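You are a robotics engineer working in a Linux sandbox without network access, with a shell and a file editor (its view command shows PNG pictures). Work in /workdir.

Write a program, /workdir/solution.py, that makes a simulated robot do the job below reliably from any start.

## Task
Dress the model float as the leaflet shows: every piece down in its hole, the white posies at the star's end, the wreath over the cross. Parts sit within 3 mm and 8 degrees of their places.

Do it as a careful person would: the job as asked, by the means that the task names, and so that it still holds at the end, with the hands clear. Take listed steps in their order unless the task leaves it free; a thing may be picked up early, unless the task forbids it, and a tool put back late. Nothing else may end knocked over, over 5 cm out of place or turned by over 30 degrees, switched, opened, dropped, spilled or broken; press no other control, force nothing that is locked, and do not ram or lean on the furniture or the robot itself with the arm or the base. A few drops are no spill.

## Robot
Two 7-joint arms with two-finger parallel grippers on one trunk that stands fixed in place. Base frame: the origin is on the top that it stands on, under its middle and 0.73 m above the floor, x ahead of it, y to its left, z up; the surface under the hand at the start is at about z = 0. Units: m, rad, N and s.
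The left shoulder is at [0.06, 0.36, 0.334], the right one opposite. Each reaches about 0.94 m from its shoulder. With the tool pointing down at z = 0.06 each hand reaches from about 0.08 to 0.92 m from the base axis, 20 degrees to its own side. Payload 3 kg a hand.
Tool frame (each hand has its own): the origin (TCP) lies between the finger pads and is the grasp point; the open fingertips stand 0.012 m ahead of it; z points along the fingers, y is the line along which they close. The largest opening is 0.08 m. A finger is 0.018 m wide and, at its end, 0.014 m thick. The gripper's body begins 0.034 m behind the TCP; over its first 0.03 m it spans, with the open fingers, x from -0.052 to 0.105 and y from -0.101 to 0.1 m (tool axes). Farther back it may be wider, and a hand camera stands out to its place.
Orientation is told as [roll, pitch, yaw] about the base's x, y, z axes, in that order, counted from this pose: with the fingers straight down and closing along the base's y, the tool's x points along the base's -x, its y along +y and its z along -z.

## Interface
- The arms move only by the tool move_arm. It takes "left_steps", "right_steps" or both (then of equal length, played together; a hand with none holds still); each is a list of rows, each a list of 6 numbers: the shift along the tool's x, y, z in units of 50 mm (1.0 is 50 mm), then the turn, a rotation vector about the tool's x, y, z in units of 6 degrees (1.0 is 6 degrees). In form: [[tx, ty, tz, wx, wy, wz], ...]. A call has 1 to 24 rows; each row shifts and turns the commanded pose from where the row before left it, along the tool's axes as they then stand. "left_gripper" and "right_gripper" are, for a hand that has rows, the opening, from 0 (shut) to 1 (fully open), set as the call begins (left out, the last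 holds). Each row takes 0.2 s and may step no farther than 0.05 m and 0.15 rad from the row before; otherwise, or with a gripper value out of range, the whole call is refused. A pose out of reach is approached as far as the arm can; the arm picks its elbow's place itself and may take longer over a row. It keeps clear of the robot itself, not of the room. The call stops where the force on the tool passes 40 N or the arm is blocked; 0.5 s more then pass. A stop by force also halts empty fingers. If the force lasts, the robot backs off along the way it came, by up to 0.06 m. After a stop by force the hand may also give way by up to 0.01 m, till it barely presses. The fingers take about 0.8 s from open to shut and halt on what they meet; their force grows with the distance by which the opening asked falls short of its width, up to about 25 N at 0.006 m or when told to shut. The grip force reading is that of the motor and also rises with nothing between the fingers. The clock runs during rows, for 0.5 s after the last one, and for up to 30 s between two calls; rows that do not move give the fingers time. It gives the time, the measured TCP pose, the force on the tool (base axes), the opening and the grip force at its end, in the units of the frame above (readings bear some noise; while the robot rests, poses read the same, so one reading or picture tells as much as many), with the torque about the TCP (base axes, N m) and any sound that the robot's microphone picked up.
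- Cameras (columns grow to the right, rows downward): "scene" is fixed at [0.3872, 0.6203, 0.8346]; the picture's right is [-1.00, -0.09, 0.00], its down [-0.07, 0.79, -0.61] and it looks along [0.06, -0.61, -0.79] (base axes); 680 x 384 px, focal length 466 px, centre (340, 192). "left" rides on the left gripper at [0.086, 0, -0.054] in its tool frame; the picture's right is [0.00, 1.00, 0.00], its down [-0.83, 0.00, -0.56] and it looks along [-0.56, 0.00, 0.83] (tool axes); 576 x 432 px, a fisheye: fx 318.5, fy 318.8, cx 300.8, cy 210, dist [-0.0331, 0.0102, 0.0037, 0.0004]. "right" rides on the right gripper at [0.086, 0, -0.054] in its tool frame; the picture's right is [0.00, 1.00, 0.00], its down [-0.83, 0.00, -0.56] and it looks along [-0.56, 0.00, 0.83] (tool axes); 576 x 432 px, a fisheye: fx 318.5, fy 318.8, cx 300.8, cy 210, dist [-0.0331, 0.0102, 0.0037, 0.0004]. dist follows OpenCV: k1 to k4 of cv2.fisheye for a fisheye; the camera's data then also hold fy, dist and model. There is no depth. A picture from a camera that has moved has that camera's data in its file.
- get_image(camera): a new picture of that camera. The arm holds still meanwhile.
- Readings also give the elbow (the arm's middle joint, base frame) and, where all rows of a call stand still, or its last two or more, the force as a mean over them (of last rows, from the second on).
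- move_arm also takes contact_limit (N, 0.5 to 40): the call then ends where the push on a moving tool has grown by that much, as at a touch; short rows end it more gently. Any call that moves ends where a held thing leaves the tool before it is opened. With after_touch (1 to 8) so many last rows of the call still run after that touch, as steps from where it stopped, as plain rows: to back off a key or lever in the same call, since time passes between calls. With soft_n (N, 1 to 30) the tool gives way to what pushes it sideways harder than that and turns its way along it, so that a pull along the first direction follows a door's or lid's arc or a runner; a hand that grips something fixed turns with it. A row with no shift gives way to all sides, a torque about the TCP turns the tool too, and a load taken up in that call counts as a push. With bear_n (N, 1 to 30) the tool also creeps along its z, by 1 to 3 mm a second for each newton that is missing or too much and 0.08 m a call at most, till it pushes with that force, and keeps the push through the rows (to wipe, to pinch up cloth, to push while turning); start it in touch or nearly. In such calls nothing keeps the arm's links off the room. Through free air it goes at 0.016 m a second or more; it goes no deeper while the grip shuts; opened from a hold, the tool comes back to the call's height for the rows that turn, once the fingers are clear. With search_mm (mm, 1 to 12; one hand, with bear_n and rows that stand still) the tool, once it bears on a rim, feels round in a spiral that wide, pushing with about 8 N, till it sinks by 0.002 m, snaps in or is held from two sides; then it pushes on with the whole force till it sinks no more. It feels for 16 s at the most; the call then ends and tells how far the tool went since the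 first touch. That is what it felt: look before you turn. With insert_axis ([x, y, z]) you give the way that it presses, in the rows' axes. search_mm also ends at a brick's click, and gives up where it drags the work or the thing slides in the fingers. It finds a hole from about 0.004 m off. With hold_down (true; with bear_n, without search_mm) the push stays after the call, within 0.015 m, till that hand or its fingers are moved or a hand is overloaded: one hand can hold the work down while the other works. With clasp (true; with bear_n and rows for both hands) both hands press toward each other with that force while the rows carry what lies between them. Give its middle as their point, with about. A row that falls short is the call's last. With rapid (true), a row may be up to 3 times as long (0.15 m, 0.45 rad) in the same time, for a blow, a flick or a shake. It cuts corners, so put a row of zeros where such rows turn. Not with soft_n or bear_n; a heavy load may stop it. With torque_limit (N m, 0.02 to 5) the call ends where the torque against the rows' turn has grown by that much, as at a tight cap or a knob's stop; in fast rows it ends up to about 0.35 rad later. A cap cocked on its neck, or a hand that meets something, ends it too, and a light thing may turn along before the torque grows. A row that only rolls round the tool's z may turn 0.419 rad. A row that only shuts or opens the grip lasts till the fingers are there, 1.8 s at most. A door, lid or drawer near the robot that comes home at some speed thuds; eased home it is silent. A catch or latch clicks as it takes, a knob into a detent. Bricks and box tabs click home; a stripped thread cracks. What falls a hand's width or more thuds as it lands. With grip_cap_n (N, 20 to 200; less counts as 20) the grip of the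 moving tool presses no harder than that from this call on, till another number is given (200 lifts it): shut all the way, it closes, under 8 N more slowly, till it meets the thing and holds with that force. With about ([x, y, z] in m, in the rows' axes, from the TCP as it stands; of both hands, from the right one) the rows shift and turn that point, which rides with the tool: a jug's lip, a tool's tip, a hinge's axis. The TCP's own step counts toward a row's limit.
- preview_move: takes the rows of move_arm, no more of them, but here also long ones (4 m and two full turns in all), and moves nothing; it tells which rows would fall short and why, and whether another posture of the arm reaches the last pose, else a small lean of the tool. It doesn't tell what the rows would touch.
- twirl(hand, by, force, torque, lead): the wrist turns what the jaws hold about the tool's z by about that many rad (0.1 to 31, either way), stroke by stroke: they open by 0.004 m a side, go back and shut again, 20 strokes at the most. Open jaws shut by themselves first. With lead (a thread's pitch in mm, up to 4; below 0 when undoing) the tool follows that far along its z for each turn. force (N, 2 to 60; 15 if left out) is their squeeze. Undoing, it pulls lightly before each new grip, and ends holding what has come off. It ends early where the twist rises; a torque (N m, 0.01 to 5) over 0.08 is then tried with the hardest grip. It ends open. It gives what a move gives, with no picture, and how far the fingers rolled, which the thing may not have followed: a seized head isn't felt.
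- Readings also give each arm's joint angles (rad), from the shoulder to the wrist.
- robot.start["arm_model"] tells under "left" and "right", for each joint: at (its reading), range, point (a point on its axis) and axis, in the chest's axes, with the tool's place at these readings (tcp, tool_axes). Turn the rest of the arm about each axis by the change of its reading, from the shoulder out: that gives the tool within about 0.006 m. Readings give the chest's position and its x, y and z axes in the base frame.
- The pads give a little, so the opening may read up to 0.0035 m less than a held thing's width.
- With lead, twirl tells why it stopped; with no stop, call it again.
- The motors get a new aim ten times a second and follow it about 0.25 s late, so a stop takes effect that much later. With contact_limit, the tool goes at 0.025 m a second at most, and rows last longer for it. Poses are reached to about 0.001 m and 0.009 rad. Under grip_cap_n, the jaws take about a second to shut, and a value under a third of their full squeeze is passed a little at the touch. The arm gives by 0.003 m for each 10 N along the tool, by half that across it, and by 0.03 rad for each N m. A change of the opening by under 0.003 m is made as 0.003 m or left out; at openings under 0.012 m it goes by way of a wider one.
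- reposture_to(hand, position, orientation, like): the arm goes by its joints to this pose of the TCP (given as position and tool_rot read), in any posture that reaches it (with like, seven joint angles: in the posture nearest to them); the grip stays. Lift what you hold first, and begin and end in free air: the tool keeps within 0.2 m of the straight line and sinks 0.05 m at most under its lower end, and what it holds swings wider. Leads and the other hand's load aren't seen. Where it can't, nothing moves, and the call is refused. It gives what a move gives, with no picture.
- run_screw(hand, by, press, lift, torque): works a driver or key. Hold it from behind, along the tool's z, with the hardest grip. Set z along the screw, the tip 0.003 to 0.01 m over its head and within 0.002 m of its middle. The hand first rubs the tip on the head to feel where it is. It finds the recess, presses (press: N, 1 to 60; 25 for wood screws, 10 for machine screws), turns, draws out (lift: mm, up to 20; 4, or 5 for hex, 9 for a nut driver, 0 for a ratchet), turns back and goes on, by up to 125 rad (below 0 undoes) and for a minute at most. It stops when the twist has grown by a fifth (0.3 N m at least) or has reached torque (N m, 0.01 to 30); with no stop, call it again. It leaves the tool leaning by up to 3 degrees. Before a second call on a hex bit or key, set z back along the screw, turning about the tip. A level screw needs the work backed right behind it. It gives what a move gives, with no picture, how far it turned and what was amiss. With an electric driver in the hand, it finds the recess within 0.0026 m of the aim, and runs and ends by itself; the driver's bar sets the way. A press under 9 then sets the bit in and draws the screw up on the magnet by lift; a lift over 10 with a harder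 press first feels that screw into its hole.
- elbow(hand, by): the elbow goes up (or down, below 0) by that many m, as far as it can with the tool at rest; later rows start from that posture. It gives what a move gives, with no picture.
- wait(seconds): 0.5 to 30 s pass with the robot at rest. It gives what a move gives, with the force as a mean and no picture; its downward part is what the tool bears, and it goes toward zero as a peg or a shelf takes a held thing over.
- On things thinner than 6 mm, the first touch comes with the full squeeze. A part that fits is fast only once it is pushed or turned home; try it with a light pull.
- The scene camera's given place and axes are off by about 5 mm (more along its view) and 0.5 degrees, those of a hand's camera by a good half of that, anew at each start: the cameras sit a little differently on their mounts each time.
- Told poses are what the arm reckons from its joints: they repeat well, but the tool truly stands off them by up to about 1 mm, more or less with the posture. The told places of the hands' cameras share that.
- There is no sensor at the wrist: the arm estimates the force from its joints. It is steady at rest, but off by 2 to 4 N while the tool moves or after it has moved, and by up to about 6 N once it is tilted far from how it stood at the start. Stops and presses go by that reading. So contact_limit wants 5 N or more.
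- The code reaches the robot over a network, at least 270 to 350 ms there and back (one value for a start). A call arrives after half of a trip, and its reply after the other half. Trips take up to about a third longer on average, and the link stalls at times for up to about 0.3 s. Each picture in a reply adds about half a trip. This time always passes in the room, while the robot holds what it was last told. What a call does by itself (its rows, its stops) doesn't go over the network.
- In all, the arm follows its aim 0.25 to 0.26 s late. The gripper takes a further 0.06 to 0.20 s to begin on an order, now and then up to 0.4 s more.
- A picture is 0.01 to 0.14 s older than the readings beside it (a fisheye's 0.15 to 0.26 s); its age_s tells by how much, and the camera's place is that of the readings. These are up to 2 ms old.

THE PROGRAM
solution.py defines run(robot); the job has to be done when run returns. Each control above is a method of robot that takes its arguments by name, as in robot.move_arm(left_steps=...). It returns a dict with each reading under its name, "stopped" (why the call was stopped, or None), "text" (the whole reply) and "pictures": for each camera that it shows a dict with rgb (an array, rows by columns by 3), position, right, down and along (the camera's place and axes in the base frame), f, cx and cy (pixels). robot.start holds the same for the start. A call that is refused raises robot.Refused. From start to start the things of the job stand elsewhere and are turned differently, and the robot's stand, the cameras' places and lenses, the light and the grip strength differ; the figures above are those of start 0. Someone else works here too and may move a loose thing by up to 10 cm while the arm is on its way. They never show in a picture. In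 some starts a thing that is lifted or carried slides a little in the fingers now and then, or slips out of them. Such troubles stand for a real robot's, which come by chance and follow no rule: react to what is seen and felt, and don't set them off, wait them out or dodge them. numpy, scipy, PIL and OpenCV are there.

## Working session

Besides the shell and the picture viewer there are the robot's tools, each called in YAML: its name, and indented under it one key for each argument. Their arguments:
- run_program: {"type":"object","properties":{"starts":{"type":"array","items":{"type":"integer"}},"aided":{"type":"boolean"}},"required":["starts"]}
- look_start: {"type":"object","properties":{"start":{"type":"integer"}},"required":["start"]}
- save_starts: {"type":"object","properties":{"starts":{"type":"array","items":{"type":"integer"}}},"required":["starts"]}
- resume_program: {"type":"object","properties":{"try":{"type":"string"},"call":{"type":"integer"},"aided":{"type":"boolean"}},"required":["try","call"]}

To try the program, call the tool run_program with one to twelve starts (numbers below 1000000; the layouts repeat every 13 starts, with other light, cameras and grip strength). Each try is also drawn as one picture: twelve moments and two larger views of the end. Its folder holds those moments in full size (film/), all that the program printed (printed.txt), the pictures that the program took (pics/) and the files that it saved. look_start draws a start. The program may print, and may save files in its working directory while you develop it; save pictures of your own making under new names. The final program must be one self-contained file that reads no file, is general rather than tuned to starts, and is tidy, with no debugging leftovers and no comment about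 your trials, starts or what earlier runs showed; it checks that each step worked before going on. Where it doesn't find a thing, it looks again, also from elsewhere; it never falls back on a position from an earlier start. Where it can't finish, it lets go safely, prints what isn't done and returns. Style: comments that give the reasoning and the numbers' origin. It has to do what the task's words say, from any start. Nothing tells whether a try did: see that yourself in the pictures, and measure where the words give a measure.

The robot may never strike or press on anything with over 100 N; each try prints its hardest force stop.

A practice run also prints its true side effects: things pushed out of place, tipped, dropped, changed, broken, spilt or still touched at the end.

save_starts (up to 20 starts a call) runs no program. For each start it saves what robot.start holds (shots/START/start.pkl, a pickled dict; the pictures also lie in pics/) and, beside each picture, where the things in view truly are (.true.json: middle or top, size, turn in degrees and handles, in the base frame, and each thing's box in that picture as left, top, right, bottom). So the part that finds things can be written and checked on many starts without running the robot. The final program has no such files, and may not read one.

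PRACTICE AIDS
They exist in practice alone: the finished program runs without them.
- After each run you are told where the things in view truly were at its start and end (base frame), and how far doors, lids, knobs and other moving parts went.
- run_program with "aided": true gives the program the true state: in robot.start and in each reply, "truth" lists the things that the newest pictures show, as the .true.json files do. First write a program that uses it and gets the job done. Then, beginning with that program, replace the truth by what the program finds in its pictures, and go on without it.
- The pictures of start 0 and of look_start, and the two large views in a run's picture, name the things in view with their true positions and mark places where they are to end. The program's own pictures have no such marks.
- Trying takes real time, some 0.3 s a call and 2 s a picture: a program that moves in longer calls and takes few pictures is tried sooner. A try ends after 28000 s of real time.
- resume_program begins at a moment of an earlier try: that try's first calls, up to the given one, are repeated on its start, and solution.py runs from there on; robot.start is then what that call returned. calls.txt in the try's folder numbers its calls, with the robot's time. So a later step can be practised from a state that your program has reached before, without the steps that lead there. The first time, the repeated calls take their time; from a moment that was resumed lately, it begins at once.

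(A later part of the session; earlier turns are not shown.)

```bash
cd /workdir && cat src/70_job.py
```

```text
# ---------------------------------------------------------------- the job

# The sweep over the table: the spot that a camera looks at, its heading (degrees) and its lean (rad).
# Each part of the table shows in three pictures or more, and the headings differ enough to calibrate by.
SWEEP = {"right": [(0.66, -0.3, 45, 0), (0.7, -0.15, 0, 0.15), (0.55, -0.38, -45, 0),
                   (0.43, 0, -60, 0.1), (0.43, 0, 45, 0), (0.43, 0.02, 110, 0.3)],
         "left": [(0.3, 0.3, 0, 0.1), (0.45, 0.02, 45, 0), (0.43, 0, -45, 0),
                  (0.4, 0.02, -120, 0.2), (0.15, 0.17, -135, 0.25), (0.2, 0.2, -45, 0)]}
# How far a piece may be from where it was gripped (tool axes), and how far from a guess once it has slid.
FIRM = np.array([1 * MM, 1.5 * MM, 1 * MM, 2 * DEG, 1.5 * DEG, 5 * DEG])
SLID = np.array([4 * MM, 1.5 * MM, 4 * MM, 3 * DEG, 8 * DEG, 8 * DEG])
PATIENCE = 10  # setbacks in a row before a step is put off
ROUNDS = 2     # times that the steps are gone through


class Job:
    def __init__(self, robot):
        readings = dict(robot.start)
        self.arms = left, right = [Arm(robot, side, readings) for side in ("left", "right")]
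        left.other, right.other = right, left
        self.scene, self.sure = None, False  # what lies where, and whether that still holds
        self.setbacks, self.tried = 0, []    # since the last success: their number, and the tool poses that the hand came down to

    # ------------------------------------------------------------ moving and looking

    def go(self, arm, goal, heights, opening=None):
        """Take the tool to the goal; where rows can't, by way of a change of posture high over everything."""
        path, stopped = find_path(arm, goal, heights), OUT_OF_REACH
        if path and opening is not None and opening > arm.width + 5 * MM and path[0][2, 3] > arm.tool[2, 3] + 0.01:
            arm.follow([path.pop(0)])  # the fingers open only once they are up
        if path:
            stopped = arm.follow(path, opening=opening, preview=True)
        if stopped == OUT_OF_REACH:
            over_all = UNSEEN.at_least(TALLEST + 0.04)
            spare, q = reachable(arm, goal[None], heights)
            q, spare = arm.solve(clear_above(goal, arm.load, over_all, 0)[None], q, 6)
            if spare[0] > 0:
                arm.follow([clear_above(arm.tool, arm.load, over_all, 0)])
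                if arm.tool[2, 3] > TALLEST:
                    arm.take_posture(q[0])
                    stopped = arm.follow([goal], opening=opening, preview=True)
        if stopped:
            raise (Hitch if stopped == OUT_OF_REACH else Trouble)(f"the {arm.side} hand didn't get to its aim: {stopped}")

    def park(self, arm, heights, work):
        """Take the arm out of the way of the other one's work."""
        posture = waiting_posture(arm, work)
        if np.abs(posture - arm.joints).max() > 0.3:
            if not (arm.tool[2, 3] > 0.35 and arm.tool[1, 3] * arm.sign > 0.5):
                self.go(arm, home(arm), heights)
            if np.abs(posture - arm.joints).max() > 0.3:
                arm.take_posture(posture)

    def look(self, arm, expected=None):
        """A picture, in which the load is measured first: it may have slid."""
        view = arm.look()
        if arm.load:
            self.find_load(arm, view, expected)
        view.robot_parts += [holder.held for holder in self.arms if holder.load]
        return view

    def look_at(self, arm, target, heading, lean=0.45, distance=0.2, heights=None):
        """Take the camera over a target; unless told otherwise, so high that a thing that was moved isn't hit."""
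        scenery = None if heights is UNSEEN else self.scene.heights()
        heights, target = heights or self.scene.safe_heights(), np.asarray(target)
        self.park(arm.other, heights, target)
        self.go(arm, viewpoint(arm, target, heading, lean, distance, heights, scenery), heights,
                opening=None if arm.load else OPEN)
        return self.look(arm)

    def find_load(self, arm, view, expected):
        load, tool = arm.load, arm.tool
        if arm.width < 4 * MM:  # the thinnest part of any piece is an 8 mm pin
            arm.load = None
            raise Trouble(f"the {load.kind} has slipped out of the fingers")
        others = self.scene.around(arm.held, 0)
        best = Fit(load.model, tool @ load.gripped, [view], FIRM, tool, others, spreads=(5, 2.5, 1.5))
        if best.support < 0.55:
            # It slides between the pads and turns about the line that they close along.
            slides = RANDOM.normal(size=(1500, 6)) * (7 * MM, 0, 11 * MM, 0, 12 * DEG, 0)
            poses = tool @ pose(slides[:, :3], rot(slides[:, 3:])) @ load.gripped
            backdrop = [Backdrop(view, self.scene.table, self.scene.things)]
            guesses = list(poses[np.argsort(-judge(backdrop, load.model, poses, every=2)[0])[:6]])
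            guesses += [tool @ between(load.gripped, load.untouched, share) for share in (0, 0.5, 1)]
            guesses += [] if expected is None else [expected]
            slid = max((Fit(load.model, T, [view], SLID, tool, others, spreads=(6, 4, 2.5, 1.5)) for T in guesses),
                       key=lambda fit: fit.support)
            if slid.support > best.support + 0.12:
                best, load.gripped = slid, inv(tool) @ slid.T
        load.T, load.support = inv(tool) @ best.T, best.support

    # ------------------------------------------------------------ taking stock

    def survey(self):
        """Look over the whole table from above all that can stand on it, then nearer by for what is still missing."""
        sweeps = {arm: [] for arm in self.arms}
        for arm in self.arms:
            if arm.width < 4 * MM:
                arm.load = None
        for arm in self.arms:
            shift = RANDOM.uniform(-25, 25) if self.scene else 0  # a second sweep shouldn't miss what the first did
            for x, y, heading, lean in SWEEP[arm.side]:
                with contextlib.suppress(Hitch):
                    sweeps[arm].append(self.look_at(arm, (x, y, 0), (heading + shift) * DEG, lean, 0.39, UNSEEN))
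        views = [view for arm in self.arms for view in sweeps[arm]]
        untuned = [arm for arm in self.arms[::-1] if not arm.calibrated]
        for arm in untuned:
            arm.mount[:], arm.white[:] = np.eye(4), table_colour(sweeps[arm])
        scene = Scene(views, self.arms)
        for arm in untuned:
            calibrate(scene.float, sweeps[arm], arm.mount)
        backdrops = scene.take_stock(views, self.scene)
        self.scene = scene
        for arm in untuned:
            self.tune(arm, sweeps[arm])
        for place in scene.hiding_places(backdrops) if scene.lacks() else []:
            if scene.lacks():
                with contextlib.suppress(Hitch):
                    self.search(place)
        self.sure = True

    def tune(self, arm, far_views):
        """Near views of the float tell a camera's shift on its mount from its turn; far ones alone can't."""
        scene, facing_in = self.scene, -arm.sign * 45 * DEG
        views = [self.look_at(arm, spot(scene.float.T, (0, 0, 0.09)), facing_in + turn * DEG, lean, 0.19, scene.heights())
                 for turn, lean in ((-90, 0.5), (0, 0.3), (90, 0.5))]
        calibrate(scene.float, far_views + views, arm.mount, scene.but(scene.float))
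        for view in views:
            scene.confirm([view])
        arm.calibrated = True

    def search(self, place, guesses=()):
        """Look at a place from three sides for missing pieces, with the arm that is half stretched there."""
        scene = self.scene
        arm = min(self.arms, key=lambda arm: abs(np.linalg.norm((place - arm.points[0])[:2]) - 0.45) + bool(arm.load))
        out = place - arm.points[0]
        views = [self.look_at(arm, place, np.arctan2(out[1], out[0]) + turn * DEG, 0.35, 0.26) for turn in (-80, 0, 80)]
        scene.confirm(views)
        scene.find_pieces([Backdrop(view, scene.table, scene.things) for view in views], guesses)

    def find_again(self, piece):
        """Find a piece that was let go of or pushed; it may have rolled on."""
        missing = self.scene.missing(piece.kind)
        self.search(piece.centre, [Thing(piece.kind, piece.model, piece.T, FREE)])
        if self.scene.missing(piece.kind) >= missing:
            raise Trouble(f"the {piece.kind} isn't where it was left")

    def measure(self, piece, views):
        """Find the piece and what stands near it as this hand's camera sees them."""
        scene = self.scene
        scene.confirm(views[-1:])
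        for other in scene.loose:
            if other is not piece and np.linalg.norm(other.centre - piece.centre) < 0.16:
                fit = Fit(other.model, other.T, views, other.slack / 2, others=scene.around(other))
                if fit.count > 25 and fit.support > 0.55 and (other.slack is FLAT or len(views) > 2):
                    other.T = fit.T
        fit = scene.fit(piece, views[-1:] if piece.slack is FLAT else views, spreads=(6, 4, 2, 1.5))
        if fit.support < 0.35:
            raise Trouble(f"the {piece.kind} isn't where it was")

    def inspect(self):
        """Whether every piece shows in its place, seen from the float's four sides. Those that don't are struck out."""
        scene, views = self.scene, []
        for arm in self.arms:
            for turn in (0, 90):
                views.append(self.look_at(arm, spot(scene.float.T, (0, 0, 0.12)), -arm.sign * (45 + turn) * DEG, 0.6, 0.3))
        scene.confirm(views)
        for place, piece in list(scene.seated.items()):
            fit = Fit(piece.model, piece.T, views, FREE / 2, others=scene.around(piece), spreads=(4, 2, 1.5))
            if fit.count > 30 and (fit.support < 0.35 or not sits_at(piece.kind, fit.T, piece.T, 3 * MM)):
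                del scene.seated[place]
        return len(scene.seated) == len(PLACES)

    # ------------------------------------------------------------ taking a piece

    def best_first(self, moves):
        """Picks or pushes by their merit; those like one that led nowhere come later."""
        def merit(move):
            return move.merit - sum(0.5 + 2 * (angle(T[:3, 0], move.tool[:3, 0]) < 15 * DEG) for T in self.tried
                                    if np.linalg.norm((T - move.tool)[:3, 3]) < 0.02)
        return sorted(moves, key=merit, reverse=True)

    def choose_pick(self, pieces, places, arms):
        """The best way to take one of the pieces that leads on to one of the places; else one to lay it down by."""
        scene, spare, seen = self.scene, [], set()
        for grips in (square_grips, askew_grips):
            picks = self.best_first([pick for piece in pieces for pick in list_picks(piece, scene.but(piece), arms, grips)])
            for pick in picks if places else []:
                load = pick.load
                like = (pick.arm, pick.site, *np.round(load.T[:3, 2], 1), round(load.T[2, 3] / (3 * MM)),
                        *np.round(load.T[:3, 0] * bool(TURNS[load.kind]), 1))
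                if like not in seen and len(seen) < 40:
                    seen.add(like)
                    if (pick.site.role == "head" and self.choose_place(pick.arm, load, places)
                            or pick.site.role == "foot" and plan_handover(pick.arm, load, scene.safe_heights())):
                        return pick
            spare += picks
            if any(pick.margin > 3 * MM for pick in spare):
                break
        for pick in spare:  # only a hand that stands across the piece by 40 degrees can lean far enough to lay it flat
            pick.merit += 4 * min(angle(pick.tool[:3, 2], -pick.piece.T[:3, 2]), 45 * DEG)
        return next(iter(self.best_first(spare)), None)

    def choose_push(self, piece, arms):
        if piece.T[2, 2] > 0.99 and piece.T[2, 3] > 0.015:  # it stands in a hole
            return None
        return next(iter(self.best_first(list_pushes(piece, self.scene.but(piece), arms, self.scene.table))), None)

    def choose_clearing(self, piece):
        """A pick or a push that takes a neighbour out of the hand's way to the piece."""
        scene = self.scene
        fixed, neighbours = [*scene.fixtures, *scene.seated.values()], [other for other in scene.loose if other is not piece]
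        picks = [pick for grips in (square_grips, askew_grips) for pick in list_picks(piece, fixed, self.arms, grips)]
        crowds = sorted((in_the_way(pick, neighbours) for pick in self.best_first(picks)[:60]), key=len)
        for other in dict.fromkeys(other for crowd in crowds for other in crowd):
            if move := self.choose_pick([other], [], self.arms) or self.choose_push(other, self.arms):
                return move
        return None

    def hover(self, move, choose):
        """Measure a piece from near by, choose the move anew and bring the hand over its start. Gives that move, or None."""
        arm, piece, scene = move.arm, move.piece, self.scene
        # One view places a piece that rests on a known level; a leaning one needs views from several sides.
        views = [self.look_at(arm, piece.centre, heading_of(move.tool) + turn * DEG)
                 for turn in ((0,) if piece.slack is FLAT else (-70, 70, 0))]
        self.measure(piece, views)
        for _ in range(3):
            if not (move := choose()):
                raise Hitch(f"seen from near by, the {piece.kind} can't be got at")
            self.tried.append(move.tool)
            self.go(arm, clear_above(move.start, None, scene.heights(), 0.03), scene.heights(), move.opening)
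            before, point = piece.T, spot(inv(piece.T), move.tool[:3, 3])
            views.append(self.look(arm))
            self.measure(piece, views)
            shift = spot(piece.T - before, point)
            if np.linalg.norm(shift) < 2 * MM:
                break
            self.tried.pop()
        move.tool = shifted(move.tool, shift)
        return move

    def take(self, pick, places):
        arm, piece = pick.arm, pick.piece
        pick = self.hover(pick, lambda: self.choose_pick([piece], places, [arm]))
        if not arm.feel_to([pick.start, pick.tool]):
            arm.follow([ahead(arm.tool, -0.01)])
            raise Trouble(f"the hand met something on its way to the {piece.kind}")
        self.close_on(arm, piece, pick.site, pick.opening)
        self.scene.loose.remove(piece)
        arm.follow([raised(arm.tool, 0.03)], step=0.006)
        self.look(arm)

    def close_on(self, arm, piece, site, opening):
        arm.grip(0)
        # The pads give by up to 3.5 mm; a piece that is gripped askew may turn square only once it is lifted.
        if not site.width - 6 * MM < arm.width < max(site.width + 5 * MM, opening - 4 * MM):
            arm.grip(opening)
            arm.follow([ahead(arm.tool, -RUN_IN)])
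            raise Trouble(f"the fingers didn't close on the {piece.kind} as they should")
        arm.load = Load(piece, arm.tool, site, opening)

    def push(self, push):
        arm, piece = push.arm, push.piece
        push = self.hover(push, lambda: self.choose_push(piece, [arm]))
        if not arm.feel_to([push.tool]):
            arm.follow([raised(arm.tool, 0.02)])
            raise Trouble(f"the hand met something on its way down to the {piece.kind}")
        arm.feel_to([shifted(push.tool, push.stroke)])
        piece.T = shifted(piece.T, (arm.tool - push.tool)[:3, 3] * (1, 1, 0))
        back = shifted(arm.tool, -4 * MM * unit(push.stroke))
        arm.follow([back, raised(back, 0.03)], step=0.006)
        self.scene.loose.remove(piece)
        self.find_again(piece)

    def lay_down(self, arm):
        scene, load = self.scene, arm.load
        tool = plan_rest(arm, load, scene.things, scene.table)
        scene.confirm([self.look_at(arm, spot(tool @ load.T, load.model.centre), heading_of(tool))])
        tool = plan_rest(arm, load, scene.things, scene.table)  # it may have slid on the way
        self.go(arm, clear_above(tool, load, scene.heights(), 0.02), scene.heights())
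        arm.feel_to([tool])
        piece, arm.load = arm.held, None
        arm.grip(max(load.opening, arm.width + 2 * FINGER_GAP))
        arm.follow([raised(arm.tool, 0.04)], step=0.006)
        self.find_again(piece)

    def hand_over(self, giver, give, take):
        """The other hand takes the piece by its head, from where its own camera sees it."""
        taker, load, site, heights = giver.other, giver.load, SITES[giver.load.kind][0], self.scene.safe_heights()
        planned, grip = load.T, inv(give @ load.T) @ take
        self.park(taker, heights, give[:3, 3])
        self.go(giver, give, heights)
        self.look(giver)
        if not sits_at(load.kind, load.T, planned, 2.5 * MM):
            return  # it has slid, so the meeting is planned anew
        piece, views = giver.held, []
        self.go(taker, ahead(piece.T @ grip, -0.09), heights, site.opening)
        try:
            for back in (0.035, 0):
                views.append(taker.look())
                fit = Fit(piece.model, giver.held.T, views, np.array([2.5 * MM] * 3 + [2 * DEG] * 3), spreads=(6, 4, 2, 1.5))
                if fit.support < 0.35:
                    raise Hitch(f"the {load.kind} isn't where the {giver.side} hand should hold it")
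                piece.T = fit.T if TURNS[load.kind] else turned_like(fit.T, piece.T, 0)
                if not taker.feel_to([ahead(piece.T @ grip, -back)]):
                    raise Hitch("the hands met")
            self.close_on(taker, piece, site, site.opening)
        except Trouble:
            taker.follow([ahead(take, -0.1)], step=0.02)
            self.look(giver)
            raise
        giver.load = None
        giver.grip(load.opening + 4 * MM)
        giver.follow([ahead(giver.tool, -0.08)], step=0.02)
        self.park(giver, heights, take[:3, 3])
        self.look(taker)

    # ------------------------------------------------------------ putting it in

    def choose_place(self, arm, load, places):
        """The first of the places that the load can be put into, and the tool's pose for that."""
        scene = self.scene
        for place in places:
            if place.kind == load.kind:
                goal = scene.goal(place)
                tool = plan_place(arm, load, goal, spot_map(scene.things, goal[:3, 3]), scene.heights())
                if tool is not None:
                    return place, tool
        return None

    def measure_goal(self, place, view):
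        """Where the piece is to end as this camera sees it; what carries it stands a little loose in its own hole."""
        scene = self.scene
        scene.confirm([view])
        if not place.on:
            return scene.goal(place)
        carrier = scene.seated[place.on]
        play = np.array([MM, MM, 1e-6, 1 * DEG, 1 * DEG, 3 * DEG])
        fit = Fit(carrier.model, carrier.T, [view], play, carrier.T, scene.around(carrier), spreads=(4, 2, 1.5))
        return (fit.T if fit.support > 0.4 else carrier.T) @ inv(place.on.T) @ place.T

    def seat(self, arm, place, tool):
        scene, load = self.scene, arm.load
        scene.confirm([self.look_at(arm, scene.goal(place)[:3, 3], heading_of(tool))])
        if not (choice := self.choose_place(arm, load, [place])):
            return
        goal, tool = scene.goal(place), choice[1]
        near = spot_map(scene.things, goal[:3, 3])
        depth = -near.room(carry(goal, load.model.cloud), MM).min()  # how far it has to go in
        # A square peg that didn't go in is tried turned a little, one way and then the other.
        twist = flat_pose(0, 0, 0, bool(TURNS[load.kind]) * (0, 0, 3, -3, 6, -6)[load.misses % 6] * DEG)
        self.go(arm, clear_above(tool, load, scene.heights(), depth + 0.02), scene.heights())
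        for lift in (depth + 4 * MM, -2 * MM):
            goal = turned_like(self.measure_goal(place, self.look(arm)), arm.held.T, TURNS[load.kind])
            tool = goal @ twist @ inv(load.T)
            if not clearance(near, tool[None], load.opening)[0]:
                return  # it has slid, so the way in is planned anew
            arm.feel_to([raised(tool, max(depth + 4 * MM, arm.tool[2, 3] - tool[2, 3])), raised(tool, lift)], step=0.02 if lift > 0 else 0.004)
        if arm.tool[2, 3] - tool[2, 3] > 3 * MM:
            arm.feel_for_hole()
        self.look(arm, expected=goal)
        if not sits_at(load.kind, arm.held.T @ inv(twist), goal, 3.5 * MM):
            arm.follow([raised(arm.tool, depth + 0.02)], step=0.006)
            load.misses += 1
            raise Hitch(f"the {load.kind} doesn't go into its place")
        arm.load = None
        arm.grip(load.opening)
        arm.follow([raised(arm.tool, 0.05)], step=0.0125)
        view = self.look(arm)
        piece = Thing(load.kind, load.model, goal, SETTLED * (1, 1, 1, 1, 1, 4))
        fit = scene.fit(piece, [view], spreads=(4, 2, 1.5))
        if fit.support < 0.35 or not sits_at(load.kind, piece.T, goal, 2.5 * MM):
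            raise Trouble(f"the {load.kind} didn't stay in its place")
        scene.seat(place)

    # ------------------------------------------------------------ the whole

    def due(self, step):
        """The step's open places that can be filled; after three setbacks another one comes first."""
        seated = self.scene.seated
        places = [place for place in PLACES if place.step == step and place not in seated and (not place.on or place.on in seated)]
        turn = self.setbacks // 3 % max(len(places), 1)
        return places[turn:] + places[:turn]

    def advance(self, places):
        """Do the next thing toward filling one of the places."""
        scene = self.scene
        if arm := next((arm for arm in self.arms if arm.load), None):
            wanted = arm.load.support > 0.4 and arm.load.misses < 6 and any(place.kind == arm.load.kind for place in places)
            if wanted and (choice := self.choose_place(arm, arm.load, places)):
                self.seat(arm, *choice)
            elif wanted and (meetings := plan_handover(arm, arm.load, scene.safe_heights())):
                self.hand_over(arm, *meetings[RANDOM.integers(len(meetings)) if self.setbacks else 0])
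            else:
                self.lay_down(arm)
            return
        pieces = [piece for piece in scene.loose if any(piece.kind == place.kind for place in places)]
        if not pieces:
            raise Trouble(f"no {places[0].kind} is to be seen")
        move = self.choose_pick(pieces, places, self.arms)
        for piece in pieces:
            move = move or self.choose_push(piece, self.arms) or self.choose_clearing(piece)
        if isinstance(move, Pick):
            self.take(move, places if move.piece in pieces else [])
        elif move:
            self.push(move)
        else:
            self.search(pieces[0].centre)
            raise Hitch(f"the {pieces[0].kind} can't be got at")

    def fill(self, step):
        """Fill the places of one step of the leaflet. After a trouble, and after every fourth hitch, the table is surveyed anew."""
        self.setbacks, self.tried, moves = 0, [], 0
        while self.setbacks < PATIENCE and moves < 3 * PATIENCE:
            try:
                if not self.sure:
                    self.survey()
                if not (places := self.due(step)):
                    return
                self.advance(places)
                moves += 1
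                if len(self.due(step)) < len(places):
                    self.setbacks, self.tried, moves = 0, [], 0
            except Trouble as trouble:
                print(f"Setback: {trouble}.")
                self.setbacks += 1
                self.sure = self.sure and isinstance(trouble, Hitch) and self.setbacks % 4 > 0

    def run(self):
        for _ in range(ROUNDS):
            for step in sorted({place.step for place in PLACES}):
                self.fill(step)
            with contextlib.suppress(Trouble):
                if self.scene and self.inspect():
                    break
            self.sure = False
        for arm in self.arms:
            with contextlib.suppress(Trouble):
                if arm.load:
                    self.lay_down(arm)
            with contextlib.suppress(Trouble):
                self.park(arm, UNSEEN, home(arm.other)[:3, 3])
        left_open = [place.kind for place in PLACES if not self.scene or place not in self.scene.seated]
        print("Not in place: " + ", ".join(left_open) + "." if left_open else "The float is dressed.")


def run(robot):
    Job(robot).run()
```

```bash
cd /workdir && cat dev/hook.py dev/util.py dev/sub.py; ls dev
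```

```text
# ---- dev hook
import pickle as _pk, time as _tm, sys as _sys, builtins as _bi, functools as _ft
np.set_printoptions(precision=2,suppress=True,linewidth=220)
_log=open('log.txt','w',buffering=1)
def log(*a): _bi.print(*a,file=_log)
def print(*a): _bi.print(f'[{_N[0]}]',*a); log('PRINT',*a)
_order=Arm.order; _look=Arm.look; _N=[0,0]; _J=[None]; _TR=[None]
def _o(self,control,**k):
    _N[0]+=1; st=_order(self,control,**k); r=self.readings
    rows=k.get(self.side+'_steps',[]); opt={a.replace(self.side+'_','')[:4]:(round(b,2) if isinstance(b,float) else b) for a,b in k.items() if not a.endswith('_steps') and a not in('like','position','orientation','hand','insert_axis')}
    log(f"    [{_N[0]}] t{r['t']:.0f} {self.side[0]} {control[:4]} n{len(rows)}",*[f'{a}={b}' for a,b in opt.items()],(self.tool[:3,3]*1e3).round(1),'q',self.joints.round(1),'F',self.reading('force').round(0),'w%.1f'%(self.width*1e3),(st or '')[:110].replace('the force on the tool changed by as much as was asked','TOUCH').split(';')[0], r['text'][r['text'].find('search'):][:200] if 'search_mm' in k else '', 'SOUND '+str(r.get('sound')) if r.get('sound') else '')
    return st
def _l(self,*a,**k):
    _N[0]+=1; _N[1]+=1; r=self.robot.get_image
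    class P:
        def get_image(s,**kw):
            x=r(**kw); p=dict(x['pictures'][self.side]); p['reading']={a:b for a,b in self.readings.items() if a not in('pictures','truth','arm_model','text')}; p['truth']=_TR[0]=x.get('truth'); p['mount']=self.mount.copy(); p['white']=self.white.copy(); p['side']=self.side
            p['load']=None if self.load is None else (self.load.kind,self.load.T,self.load.gripped)
            S=_J[0].scene; p['things']=[(t.kind,t.T,t.slack is FLAT) for t in S.things] if S else []
            q=dict(p); q['rgb']=cv2.imencode('.png',np.asarray(p['rgb']))[1]; _pk.dump(q,open('v%03d.pkl'%_N[1],'wb')); return x
    keep=self.robot; self.robot=P()
    try: v=_look(self,*a,**k)
    finally: self.robot=keep
    v.name='v%03d'%_N[1]; log(f'    [{_N[0]}] look',self.side,v.name); return v
_follow=Arm.follow
def _fo(self,goals,*a,**k):
    if k.get('preview'):
        rb=self.robot
        class P:
            Refused=rb.Refused
            def __getattr__(s,n): return getattr(rb,n)
            def preview_move(s,**kw):
                _N[0]+=1; r=rb.preview_move(**kw)
                if 'every row is in reach' not in r['text']: log(f'    [{_N[0]}] PREVIEW',r['text'][:330])
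                return r
        self.robot=P()
        try: return _follow(self,goals,*a,**k)
        finally: self.robot=rb
    return _follow(self,goals,*a,**k)
Arm.follow=_fo
_fp=find_path
def find_path(arm,goal,heights):
    r=_fp(arm,goal,heights)
    if r is None: log('    NOPATH',arm.side,(arm.tool[:3,3]*1e3).round(),(goal[:3,3]*1e3).round())
    return r
Arm.order=_o; Arm.look=_l
_NAME={id(m):k for k,m in [*MODELS.items(),('float',FLOAT),('board',BOARD),('leaflet',LEAFLET)]}
_fit=Fit.__init__
def _f(self,model,T,views,*a,**k):
    _fit(self,model,T,views,*a,**k)
    f=_sys._getframe(1); who=f.f_code.co_name
    if who=='fit': who=f.f_back.f_code.co_name
    if who in('rate','<genexpr>') or self.count==0: return
    c=spot(self.T,model.centre); d=(c-spot(T,model.centre))*1e3; tr=''
    for t in _TR[0] or []:
        if _NAME[id(model)].split()[-1] in t['name'] and np.linalg.norm(c-t['centre'])<.02: tr='true-err %s'%((c-t['centre'])*1e3).round(1)
    log(f'      fit {who} {_NAME[id(model)]} n{self.count} s{self.support:.2f} w{self.weakest:.2f} d{d.round(1)} r{(turn_of(self.T[:3,:3]@T[:3,:3].T)/DEG).round(1)}',tr)
Fit.__init__=_f
def _d(x):
    if isinstance(x,Pick): return f"<{x.piece.kind} {(x.piece.centre*1e3).round()} {x.arm.side} {x.site.role}{x.site.height*1e3:.0f} m{x.margin*1e3:.1f} tilt{angle(x.tool[:3,2],-UP)/DEG:.0f} op{x.opening*1e3:.0f} sk{angle(squareness(x.site,x.piece.T[:3,:3],x.tool[:3,:3]),x.tool[:3,1])/DEG:.0f} ptilt{angle(x.piece.T[:3,2],UP)/DEG:.0f}>"
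    if isinstance(x,Push): return f"<PUSH {x.piece.kind} {(x.piece.centre*1e3).round()} {x.arm.side} by {(x.stroke*1e3).round()} z{x.tool[2,3]*1e3:.0f} op{x.opening*1e3:.0f} merit{x.merit:.1f}>"
    if isinstance(x,Arm): return x.side
    if isinstance(x,Place): return f'{x.kind}@{(x.T[:2,3]*1e3).round()}'
    if isinstance(x,np.ndarray) and x.shape==(3,): return str((x*1e3).round())
    if isinstance(x,Thing): return f'{x.kind}{(x.centre*1e3).round()}'
    return ''
def _wrap(name):
    fn=getattr(Job,name,None)
    if fn is None: return
    def w(self,*a,**k):
        _J[0]=self; t=_tm.process_time()
        if name not in('choose_pick','choose_push','find_load','run'): log('>',name,*map(_d,a))
        r=fn(self,*a,**k)
        if name=='run': import resource; print('END cpu %.0f rss %d MB t %.0f'%(_tm.process_time(),resource.getrusage(0).ru_maxrss/1024,self.arms[0].readings['t']))
        if name=='search': S=self.scene; log('  searched: missing',{k:S.missing(k) for k in MODELS if S.missing(k)},[_d(p)+('' if p.slack is FLAT else 'FREE')+' %.2f'%p.support for p in S.loose if np.linalg.norm(p.centre-a[0])<.1])
        if name in('choose_pick','choose_push'): log('  chose',_d(r),'%.1fs'%(_tm.process_time()-t))
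        if name=='find_load': L=a[0].load; log('      load',L.kind,(L.T[:3,3]*1e3).round(1),L.T[:3,2].round(3),'s%.2f'%L.support)
        if name=='tune': log('  mount',(a[0].mount[:3,3]*1e3).round(1),(turn_of(a[0].mount[:3,:3])/DEG).round(2))
        if name=='survey':
            S=self.scene; log('  scene float',(S.float.T[:2,3]*1e3).round(),round(np.arctan2(S.float.T[1,0],S.float.T[0,0])/DEG,1),'boards',len(S.boards),'seated',len(S.seated),'missing',{k:S.missing(k) for k in MODELS if S.missing(k)},'odd',[_d(p)+('' if p.slack is FLAT else 'FREE') for p in S.loose if p.T[2,2]<.99],'cpu %.0f'%(_tm.process_time()-t))
        return r
    setattr(Job,name,w)
for _n in 'run survey tune choose_pick take hand_over seat find_load lay_down push search choose_push choose_clearing inspect'.split(): _wrap(_n)
from lib import *
import pickle,glob,time,json
np.set_printoptions(precision=2,suppress=True,linewidth=200)
def load(f): return pickle.load(open(f,'rb'))
def toolpose(r,h): return pose(r[h+'_position'],Rotation.from_euler('xyz',r[h+'_tool_rot']).as_matrix()@FINGERS_DOWN)
def mkview(f,h,mount):
    p=load(f); v=View(p,mount,np.ones(3),toolpose(p['reading'],h),p['reading'][h+'_width']); v.name=f.split('/')[-1][:-4]; v.p=p; return v
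def draw(view,things,S=3,crop=None,others=True):
    im=cv2.resize(view.rgb[:,:,::-1],None,fx=S,fy=S,interpolation=cv2.INTER_CUBIC)
    for t in things:
        P,N,_=outline(view,t.model,t.T,[o for o in things if o is not t] if others else [],3 if t.model.radius<.1 else 6)
        for u in view.project(carry(t.T,P)): cv2.circle(im,tuple(int(x) for x in ((u+.5)*S-.5)*16),16,(255,0,0) if t.model.radius<.1 else (255,0,255),-1,cv2.LINE_AA,4)
    if crop is not None:
        c,w,h=crop; u=((view.project(np.array(c))+.5)*S).astype(int); im=cv2.copyMakeBorder(im,h,h,w,w,0); u=np.clip(u,0,np.array(im.shape[1::-1])-[2*w,2*h]); im=im[u[1]+h//2:u[1]+h//2+h,u[0]+w//2:u[0]+w//2+w]
    return im
def sheet(ims,cols,out='pics/a.png'):
    H=max(i.shape[0] for i in ims);W=max(i.shape[1] for i in ims)
    o=np.zeros((H*((len(ims)+cols-1)//cols),W*cols,3),np.uint8)
    for k,i in enumerate(ims): o[H*(k//cols):H*(k//cols)+i.shape[0],W*(k%cols):W*(k%cols)+i.shape[1]]=i
    cv2.imwrite(out,o)
SURV={int(d.split('start')[1]):d for d in sorted(glob.glob('runs/007_*')+glob.glob('runs/008_*'))}
def truth(s):
    T={}
    for c in ('scene','left','right'):
        for t in json.load(open(f'shots/{s}/pics/000_{c}.true.json'))['things']: T[(t['name'],tuple(t['centre']))]=t
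    return list(T.values())
def yaw(T): return np.degrees(np.arctan2(T[1,0],T[0,0]))
def ortho(view,T,model,z0,z1,half,S=8):
    # picture of the plane through the axis, facing the camera
    e=spot(inv(T),view.eye); u=unit(np.cross([0,0,1],e))
    zz=np.arange(z1,z0,-1/S); xx=np.arange(-half,half,1/S)
    P=(xx[None,:,None]*u+zz[:,None,None]*UP)*MM
    px=view.project(carry(T,P.reshape(-1,3))).reshape(len(zz),len(xx),2).astype(np.float32)
    im=cv2.remap(view.rgb[:,:,::-1],px,None,cv2.INTER_CUBIC)
    pts,_,_=outline(view,model,T,[],1)
    n=np.cross(u,UP); t=(0-e@n)/((pts-e)@n); Q=(e+(pts-e)*t[:,None])/MM
    for q in Q: cv2.circle(im,(int((q@u+half)*S),int((z1-q[2])*S)),1,(255,0,0),-1)
    for z in range(int(z0)//10*10+10,int(z1),10):
        y=int((z1-z)*S); cv2.line(im,(0,y),(12,y),(0,255,255),1); cv2.putText(im,str(z),(12,y+4),0,.4,(0,255,255),1)
    for x in range(-half//5*5,half,5): X=int((x+half)*S); cv2.line(im,(X,0),(X,10 if x%10 else 20),(0,255,255),1)
    return im
def surv(s,hands=('right','left')):
    C=load('dev/cal.pkl')[s]
    return [mkview(f,h,C[h][0]) for h in hands for f in sorted(glob.glob(f'{SURV[s]}/{h[0]}?.pkl'))],C[hands[0]][1]
def orthophoto(v,z,x0,x1,y0,y1,S):
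    xs=np.arange(x1,x0,-1e-3/S); ys=np.arange(y1,y0,-1e-3/S)
    P=np.stack([*np.meshgrid(xs,ys,indexing='ij'),np.full((len(xs),len(ys)),z)],-1)
    return cv2.remap(v.rgb[:,:,::-1],v.project(P).astype(np.float32),None,cv2.INTER_CUBIC)
def plan(v,T,z,hx,hy,S=3,grid=20):
    xs=np.arange(-hx,hx,1/S); ys=np.arange(hy,-hy,-1/S)
    X,Y=np.meshgrid(xs,ys); P=np.stack([X,Y,np.full(X.shape,z)],-1)*MM
    im=cv2.remap(v.rgb[:,:,::-1],v.project(carry(T,P.reshape(-1,3))).reshape(*X.shape,2).astype(np.float32),None,cv2.INTER_CUBIC)
    for x in range(-(hx//grid)*grid,hx,grid):
        cv2.putText(im,str(x),(int((x+hx)*S)-8,12),0,.35,(0,255,255))
        for y in range(-(hy//grid)*grid,hy,grid): cv2.circle(im,(int((x+hx)*S),int((hy-y)*S)),1,(255,255,0),-1)
    for y in range(-(hy//grid)*grid,hy,grid): cv2.putText(im,str(y),(0,int((hy-y)*S)+4),0,.35,(0,255,255))
    return im
def rv(run,n):
    p=load(f'runs/{run}/v%03d.pkl'%n); p['rgb']=cv2.imdecode(p['rgb'],1); h=p['side']
    o='left' if h=='right' else 'right'; v=View(p,p['mount'],p.get('white',np.ones(3)),toolpose(p['reading'],h),p['reading'][h+'_width'],[Thing('hand',Model(gripper_solids(p['reading'][o+'_width']),spacing=None),toolpose(p['reading'],o))]); v.p=p; v.name='v%03d'%n; v.side=h; return v
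def label(im,t): im=np.ascontiguousarray(im); cv2.putText(im,t,(4,16),0,.55,(0,255,255),2); return im
def show(run,ns,cols=4,S=.75): sheet([label(cv2.resize(rv(run,n).rgb[:,:,::-1],None,fx=S,fy=S),str(n)) for n in ns],cols)
KIND={'gilt candlestick':'candlestick','little lantern':'lantern','brass knocker':'knocker','white posy':'white posy','pink posy':'pink posy','little taper':'taper','wooden cross':'cross','yellow wreath':'wreath'}
def tthing(t):
    if t['name']=='model float': return Thing('float',FLOAT,flat_pose(*t['centre'][:2],0,t['yaw']*DEG))
    m=MODELS[KIND[t['name']]]; A=rot(UP*t['yaw']*DEG)@rot((t['tilt']*DEG,0,0)); return Thing(KIND[t['name']],m,pose(t['centre']-A@m.centre,A))
ALL={**MODELS,'float':FLOAT,'board':BOARD,'leaflet':LEAFLET,'stand':STAND}
def things_of(v): return [Thing(k,ALL[k],T,FLAT if f else FREE) for k,T,f in v.p['things']]
def over(run,n,S=2,nxt=True):
    v=rv(run,n); src=v
    if nxt:
        try: src=rv(run,n+1)
        except Exception: pass
    th=[t for t in things_of(src) if t.kind not in('stand',)]
    if v.p['load']: k,T,G=(src.p['load'] if src.p['load'] and src.side==v.side else v.p['load']); th.append(Thing(k,MODELS[k],v.tool@T))
    return label(draw(v,th,S),str(n))
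class Rb: pass
def job_at(run,n,s=None):
    v=rv(run,n); s=int(run.split('start')[1])%13 if s is None else s
    r=Rb(); r.start=load(f'shots/{s}/start.pkl'); J=Job(r); J.arms[0].readings.update(v.p['reading'])
    S=Scene.__new__(Scene); th=things_of(v); S.arms=J.arms; g=lambda k:[t for t in th if t.kind==k]
    S.stand,S.float,S.boards,S.leaflet=g('stand')[0],g('float')[0],g('board'),(g('leaflet')+[None])[0]
    S.table=load(f'/tmp/prep{22 if s==9 else s}.pkl')[0].table; S.loose=[]; S.seated={}
    for t in th:
        if t.kind in MODELS:
            pl=[p for p in PLACES if p.kind==t.kind and sits_at(t.kind,t.T,S.goal(p),.003)]
            if pl: S.seated[pl[0]]=t
            else: S.loose.append(t)
    J.scene=S
    if v.p['load']:
        k,T,G=v.p['load']; a=[a for a in J.arms if a.side==v.side][0]; a.load=Load(Thing(k,MODELS[k],a.tool@T),a.tool,SITES[k][0],SITES[k][0].opening); a.load.T=T; a.load.gripped=G
    return J,v
def desc(p): return f"{p.arm.side[0]} {p.site.role}{p.site.height*1e3:.0f} m{p.margin*1e3:.1f} tilt{np.degrees(angle(p.tool[:3,2],-UP)):.0f} pitch{np.degrees(angle(p.tool[:3,2],-p.piece.T[:3,2])):.0f}"
def sub(f,a,b,n=1):
    f='/workdir/'+f; s=open(f).read(); assert s.count(a)>=1,(f,a); open(f,'w').write(s.replace(a,b) if n==0 else s.replace(a,b,n))
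def cut(f,a,b,new=''):
    f='/workdir/'+f; s=open(f).read(); i=s.index(a); j=s.index(b,i) if b else len(s); open(f,'w').write(s[:i]+new+s[j:])
ba.py
base.py
bleft.pkl
bright.pkl
c1.py
c2.py
c3.py
cal.pkl
cal.py
cal9r.npy
colours.pkl
d1.py
d2.py
f1.py
f2.py
f3.py
f4.py
f5.py
f6.py
f7.py
geo.py
h1.py
h2.py
h3.py
h4.py
hook.py
kin0.py
lg.sh
m1.py
m9.pkl
mo.py
mont.py
ov.py
p1.py
p2.py
p3.py
p4.py
p5.py
p6.py
p7.py
prof.py
r1.py
scene0.pkl
scene1.pkl
scene10.pkl
scene11.pkl
scene12.pkl
scene2.pkl
scene22.pkl
scene3.pkl
scene4.pkl
scene5.pkl
scene6.pkl
scene7.pkl
scene8.pkl
sub.py
t.py
t1.py
t2.py
t3.py
t4.py
t5.py
t6.py
t7.py
t8.py
t9.py
util.py
w1.py
w2.py
w3.py
w4.py
w5.py
x1.py
x2.py
```

```bash
cd /workdir && cat dev/p1.py dev/f3.py; ls runs; ls /tmp/prep*; cat dev/lg.sh; sed -n 1,60p src/47_finding.py
```

```text
# planning-level run over the saved scenes: python -m dev.p1 starts
from dev.p7 import *
def simulate(s):
    J=job_of(s); S=J.scene; t0=time.process_time(); n=0
    while (places:=J.due()) and n<40:
        n+=1; pieces=[p for p in S.loose if any(p.kind==q.kind for q in places)]
        if not pieces: print(s,'missing',places[0].kind); S.seat(places[0]); continue
        easy=[p for p in pieces if p.T[2,2]>.99 and p.T[2,3]>.015]
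        if easy and FAST: S.loose.remove(easy[0]); S.seat([q for q in places if q.kind==easy[0].kind][0]); continue
        k=J.choose_pick(pieces,places,J.arms)
        for p in pieces: k=k or J.choose_push(p,J.arms) or J.choose_clearing(p)
        p=k.piece if k else pieces[0]; t=f'{s} {p.kind} {(p.centre*1e3).round()} tilt {angle(p.T[:3,2],UP)/DEG:.0f}'
        if isinstance(k,Push): print(t,'PUSH',k.arm.side,(k.stroke*1e3).round(),'op%.0f z%.0f merit %.1f'%(k.opening*1e3,k.tool[2,3]*1e3,k.merit)); p.T=shifted(p.T,k.stroke); continue
        if k:
            L=k.load; ok=p in pieces and (J.choose_place(k.arm,L,places) and 'place' or plan_handover(k.arm,L,S.safe_heights()) and 'handover')
            if not ok:
                T=plan_rest(k.arm,L,S.but(p),S.table); P=T@L.T
                R=min(p.model.rests[1:],key=lambda R:abs(R[2,2]-P[2,2])); R=flat_pose(0,0,0,np.arctan2(P[1,2],P[0,2])-np.arctan2(R[1,2],R[0,2]))@R
                p.T=shifted(R,spot(P,p.model.centre)*(1,1,0)); print(t,sk(k) if 0 else desc(k),'LAY at',(p.centre*1e3).round(),'tilt %.0f'%(angle(P[:3,2],UP)/DEG),flush=True); continue
            if ok!='place' or k.margin<.003 or p not in easy: print(t,sk(k),ok,flush=True)
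        else: print(t,'NONE',flush=True)
        S.loose.remove(p); S.seat([q for q in places if q.kind==p.kind][0])
    print('   t',round(time.process_time()-t0))
FAST=1
if __name__=='__main__':
  for s in list(map(int,sys.argv[1:])) or STARTS: simulate(s)
# rebuild scenes offline from the saved surveys: python -m dev.f3 v|q starts
from dev.util import *
import sys
def arms_of(s):
    r=Rb(); r.start=load(f'shots/{s}/start.pkl'); J=Job(r); return J
def report(s,S,verbose=True):
    TR=[t for t in truth(s) if t['name'] in KIND]; used=set(); out=[]
    for p in S.loose:
        d=[np.linalg.norm(p.centre-t['centre']) for t in TR]; k=int(np.argmin(d)); t=TR[k]
        tilt=np.degrees(angle(p.T[:3,2],UP))
        if d[k]<.02: used.add(k); e=(p.centre-t['centre'])*1e3; bad=KIND[t['name']]!=p.kind or np.abs(e).max()>3 or abs(tilt-t['tilt'])>8; x=f"{'**' if bad else ''} {KIND[t['name']]} {e.round(1)} tilt{t['tilt']}"
        else: x='(no truth)'; bad=tilt>8
        if verbose or bad or p.slack is FREE: print('  %-12s'%p.kind,(p.centre*1e3).round(),'tilt %.0f'%tilt,'FREE' if p.slack is FREE else '','%.2f'%p.support,x)
    print(s,'missing',{k:S.missing(k) for k in MODELS if S.missing(k)},'unmatched truth',[(t['name'],t['centre']) for k,t in enumerate(TR) if k not in used],'lowest',np.sort([p.support for p in S.loose])[:3])
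def build(s):
    J=arms_of(s); VV={}
    for a in J.arms:
        VV[a]=[mkview(f,a.side,a.mount) for f in sorted(glob.glob(f'{SURV[s]}/{a.side[0]}[0-5].pkl'))]
        a.white[:]=table_colour(VV[a])
        for v in VV[a]: v.white=a.white
    V=[v for a in J.arms for v in VV[a]]; S=Scene(V,J.arms)
    for a in J.arms[::-1]: calibrate(S.float,VV[a],a.mount)
    S.take_stock(V,None); return S,V
def save(s,S):
    pickle.dump((S.table,[(t.kind,t.T,t.slack is FLAT) for t in S.things]),open(f'dev/scene{s}.pkl','wb'))
def job_of(s):
    J=arms_of(s); table,th=load(f'dev/scene{s}.pkl'); th=[Thing(k,ALL[k],T,FLAT if f else FREE) for k,T,f in th]
    S=Scene.__new__(Scene); S.arms=J.arms; g=lambda k:[t for t in th if t.kind==k]
    S.stand,S.float,S.boards,S.leaflet=g('stand')[0],g('float')[0],g('board'),(g('leaflet')+[None])[0]
    S.table=table; S.loose=[t for t in th if t.kind in MODELS]; S.seated={}; J.scene=S
    for a in J.arms:
        q=a.solve(home(a)[None])[0][0]; put(a,home(a),q)
    return J
def put(a,T,q):
    a.readings[a.side+'_position']=T[:3,3]; a.readings[a.side+'_tool_rot']=Rotation.from_matrix(T[:3,:3]@FINGERS_DOWN).as_euler('xyz'); a.readings[a.side+'_joint angles']=q
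STARTS=[0,1,2,3,4,5,6,7,8,22,10,11,12]
if __name__=='__main__':
  for s in list(map(int,sys.argv[2:])) or STARTS:
    t0=time.process_time(); S,V=build(s); print('t %.1f'%(time.process_time()-t0),end=' '); report(s,S,sys.argv[1]=='v'); save(s,S)
002_start1
003_start9
004_start9
006_start9
007_start0
007_start1
007_start2
007_start3
008_start10
008_start11
008_start12
008_start22
008_start4
008_start5
008_start6
008_start7
008_start8
009_start3
009_start9
010_start7
011_start7
012_start12
013_start12
014_start12
015_start0
015_start10
015_start12
015_start2
015_start5
015_start8
/tmp/prep0.pkl
/tmp/prep1.pkl
/tmp/prep10.pkl
/tmp/prep11.pkl
/tmp/prep12.pkl
/tmp/prep2.pkl
/tmp/prep22.pkl
/tmp/prep3.pkl
/tmp/prep4.pkl
/tmp/prep5.pkl
/tmp/prep6.pkl
/tmp/prep7.pkl
/tmp/prep8.pkl
#!/bin/bash
# brief log: steps, prints, stops
grep -E '^>|PRINT|scene|search|stopped|SOUND' runs/$1/log.txt | cut -c1-${2:-150} | awk '!(p==$0){print} {p=$0}'

# ---------------------------------------------------------------- finding things by colour and shape

TINT_LOW, TINT_STEP, TINT_COUNT = np.array([-0.2, -1.8, -2.6]), np.array([0.015, 0.025, 0.2]), (114, 96, 18)
HALF_SIZE = np.stack(np.meshgrid(np.arange(288), np.arange(216)), -1).reshape(-1, 2) * 2.0


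def likelihoods():
    """For each material and each tint, the logarithm of that tint's likelihood."""
    tint = np.indices(TINT_COUNT, np.float32).reshape(3, -1).T * np.float32(TINT_STEP) + np.float32(TINT_LOW)
    table = {}
    for name, (*mean, s_red, s_blue, s_light, red_blue, red_light, blue_light) in COLOURS.items():
        red, blue, light = (tint - np.float32(mean)).T
        far = (((red - red_blue * blue - red_light * light) / s_red) ** 2
               + ((blue - blue_light * light) / s_blue) ** 2 + (light / s_light) ** 2)
        # Student's t with 6 degrees of freedom: its tails take in glints and deep shade.
        table[name] = 0.07 / (s_red * s_blue * s_light) * (1 + far / 6) ** -4.5
    table["anything"] = np.mean(list(table.values()), axis=0)
    table["skirt"] = np.maximum(table["skirt"], table["band"] / 2)  # it has a gilt fringe
    table["walnut"] = np.maximum(table["walnut"], table["hole"])  # in shade it is black
    for metal in ("gold", "silver"):
        table[metal] = np.maximum(table[metal], 5 * (tint[:, 2] > 0.35))  # glints
    table["paper"] = table["robot"] = np.maximum(table["white"], table["anything"])
    # The floor of 0.05 lets a pixel that fits nothing, as on an edge, count for nothing.
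    return np.log(np.array([table[name] for name in MATERIAL]) + 0.05).astype(np.float32)


LIKELIHOOD = likelihoods()


def tints(view, white):
    light = np.log(view.smooth[::2, ::2].reshape(-1, 3) * (150 / white) + 8)  # the 8 tames the grain in the dark
    return np.stack([light[:, 0] - light[:, 1], light[:, 2] - light[:, 1], light.mean(1) - np.log(158)], 1)


def table_colour(views):
    """The table is the least red of the large surfaces; its colour takes the camera's cast out."""
    rgb = np.vstack([view.smooth[::6, ::6].reshape(-1, 3) for view in views])
    rgb = rgb[rgb.min(1) > 40]
    hue = np.log(rgb[:, [0, 2]] / rgb[:, [1]])
    alike = hue[:, 0] < np.percentile(hue[:, 0], 15)
    for _ in range(3):
        alike = np.linalg.norm(hue - np.median(hue[alike], axis=0), axis=1) < 0.04
    return np.exp(np.insert(np.median(hue[alike], axis=0), 1, 0)) * np.median(rgb[alike, 1])


class Backdrop:
    """A view at half size, with how far off and how likely each pixel is by the things known so far."""

    def __init__(self, view, table=None, things=()):
        self.view, self.rays = view, view.rays(HALF_SIZE).astype(np.float32)
        steps = np.clip((tints(view, view.white) - TINT_LOW) / TINT_STEP + 0.5, 0, np.array(TINT_COUNT) - 1)
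        self.tint = np.ravel_multi_index(steps.astype(int).T, TINT_COUNT).astype(np.int32)
        self.depth = view.eye[2] / np.maximum(-self.rays[:, 2], 0.05)
        self.known = LIKELIHOOD[MATERIAL["anything"], self.tint]
        if table is not None:
            on_table = table.inside_by(view.eye + self.rays * self.depth[:, None]) > 0.015
            beyond = np.max([LIKELIHOOD[MATERIAL[name], self.tint] for name in ("table", "floor", "robot")], axis=0)
            self.known = np.where(on_table, LIKELIHOOD[MATERIAL["table"], self.tint], beyond)
        self.depth = np.minimum(self.depth, view.behind_hand(self.rays, 1.5 * MM))
```

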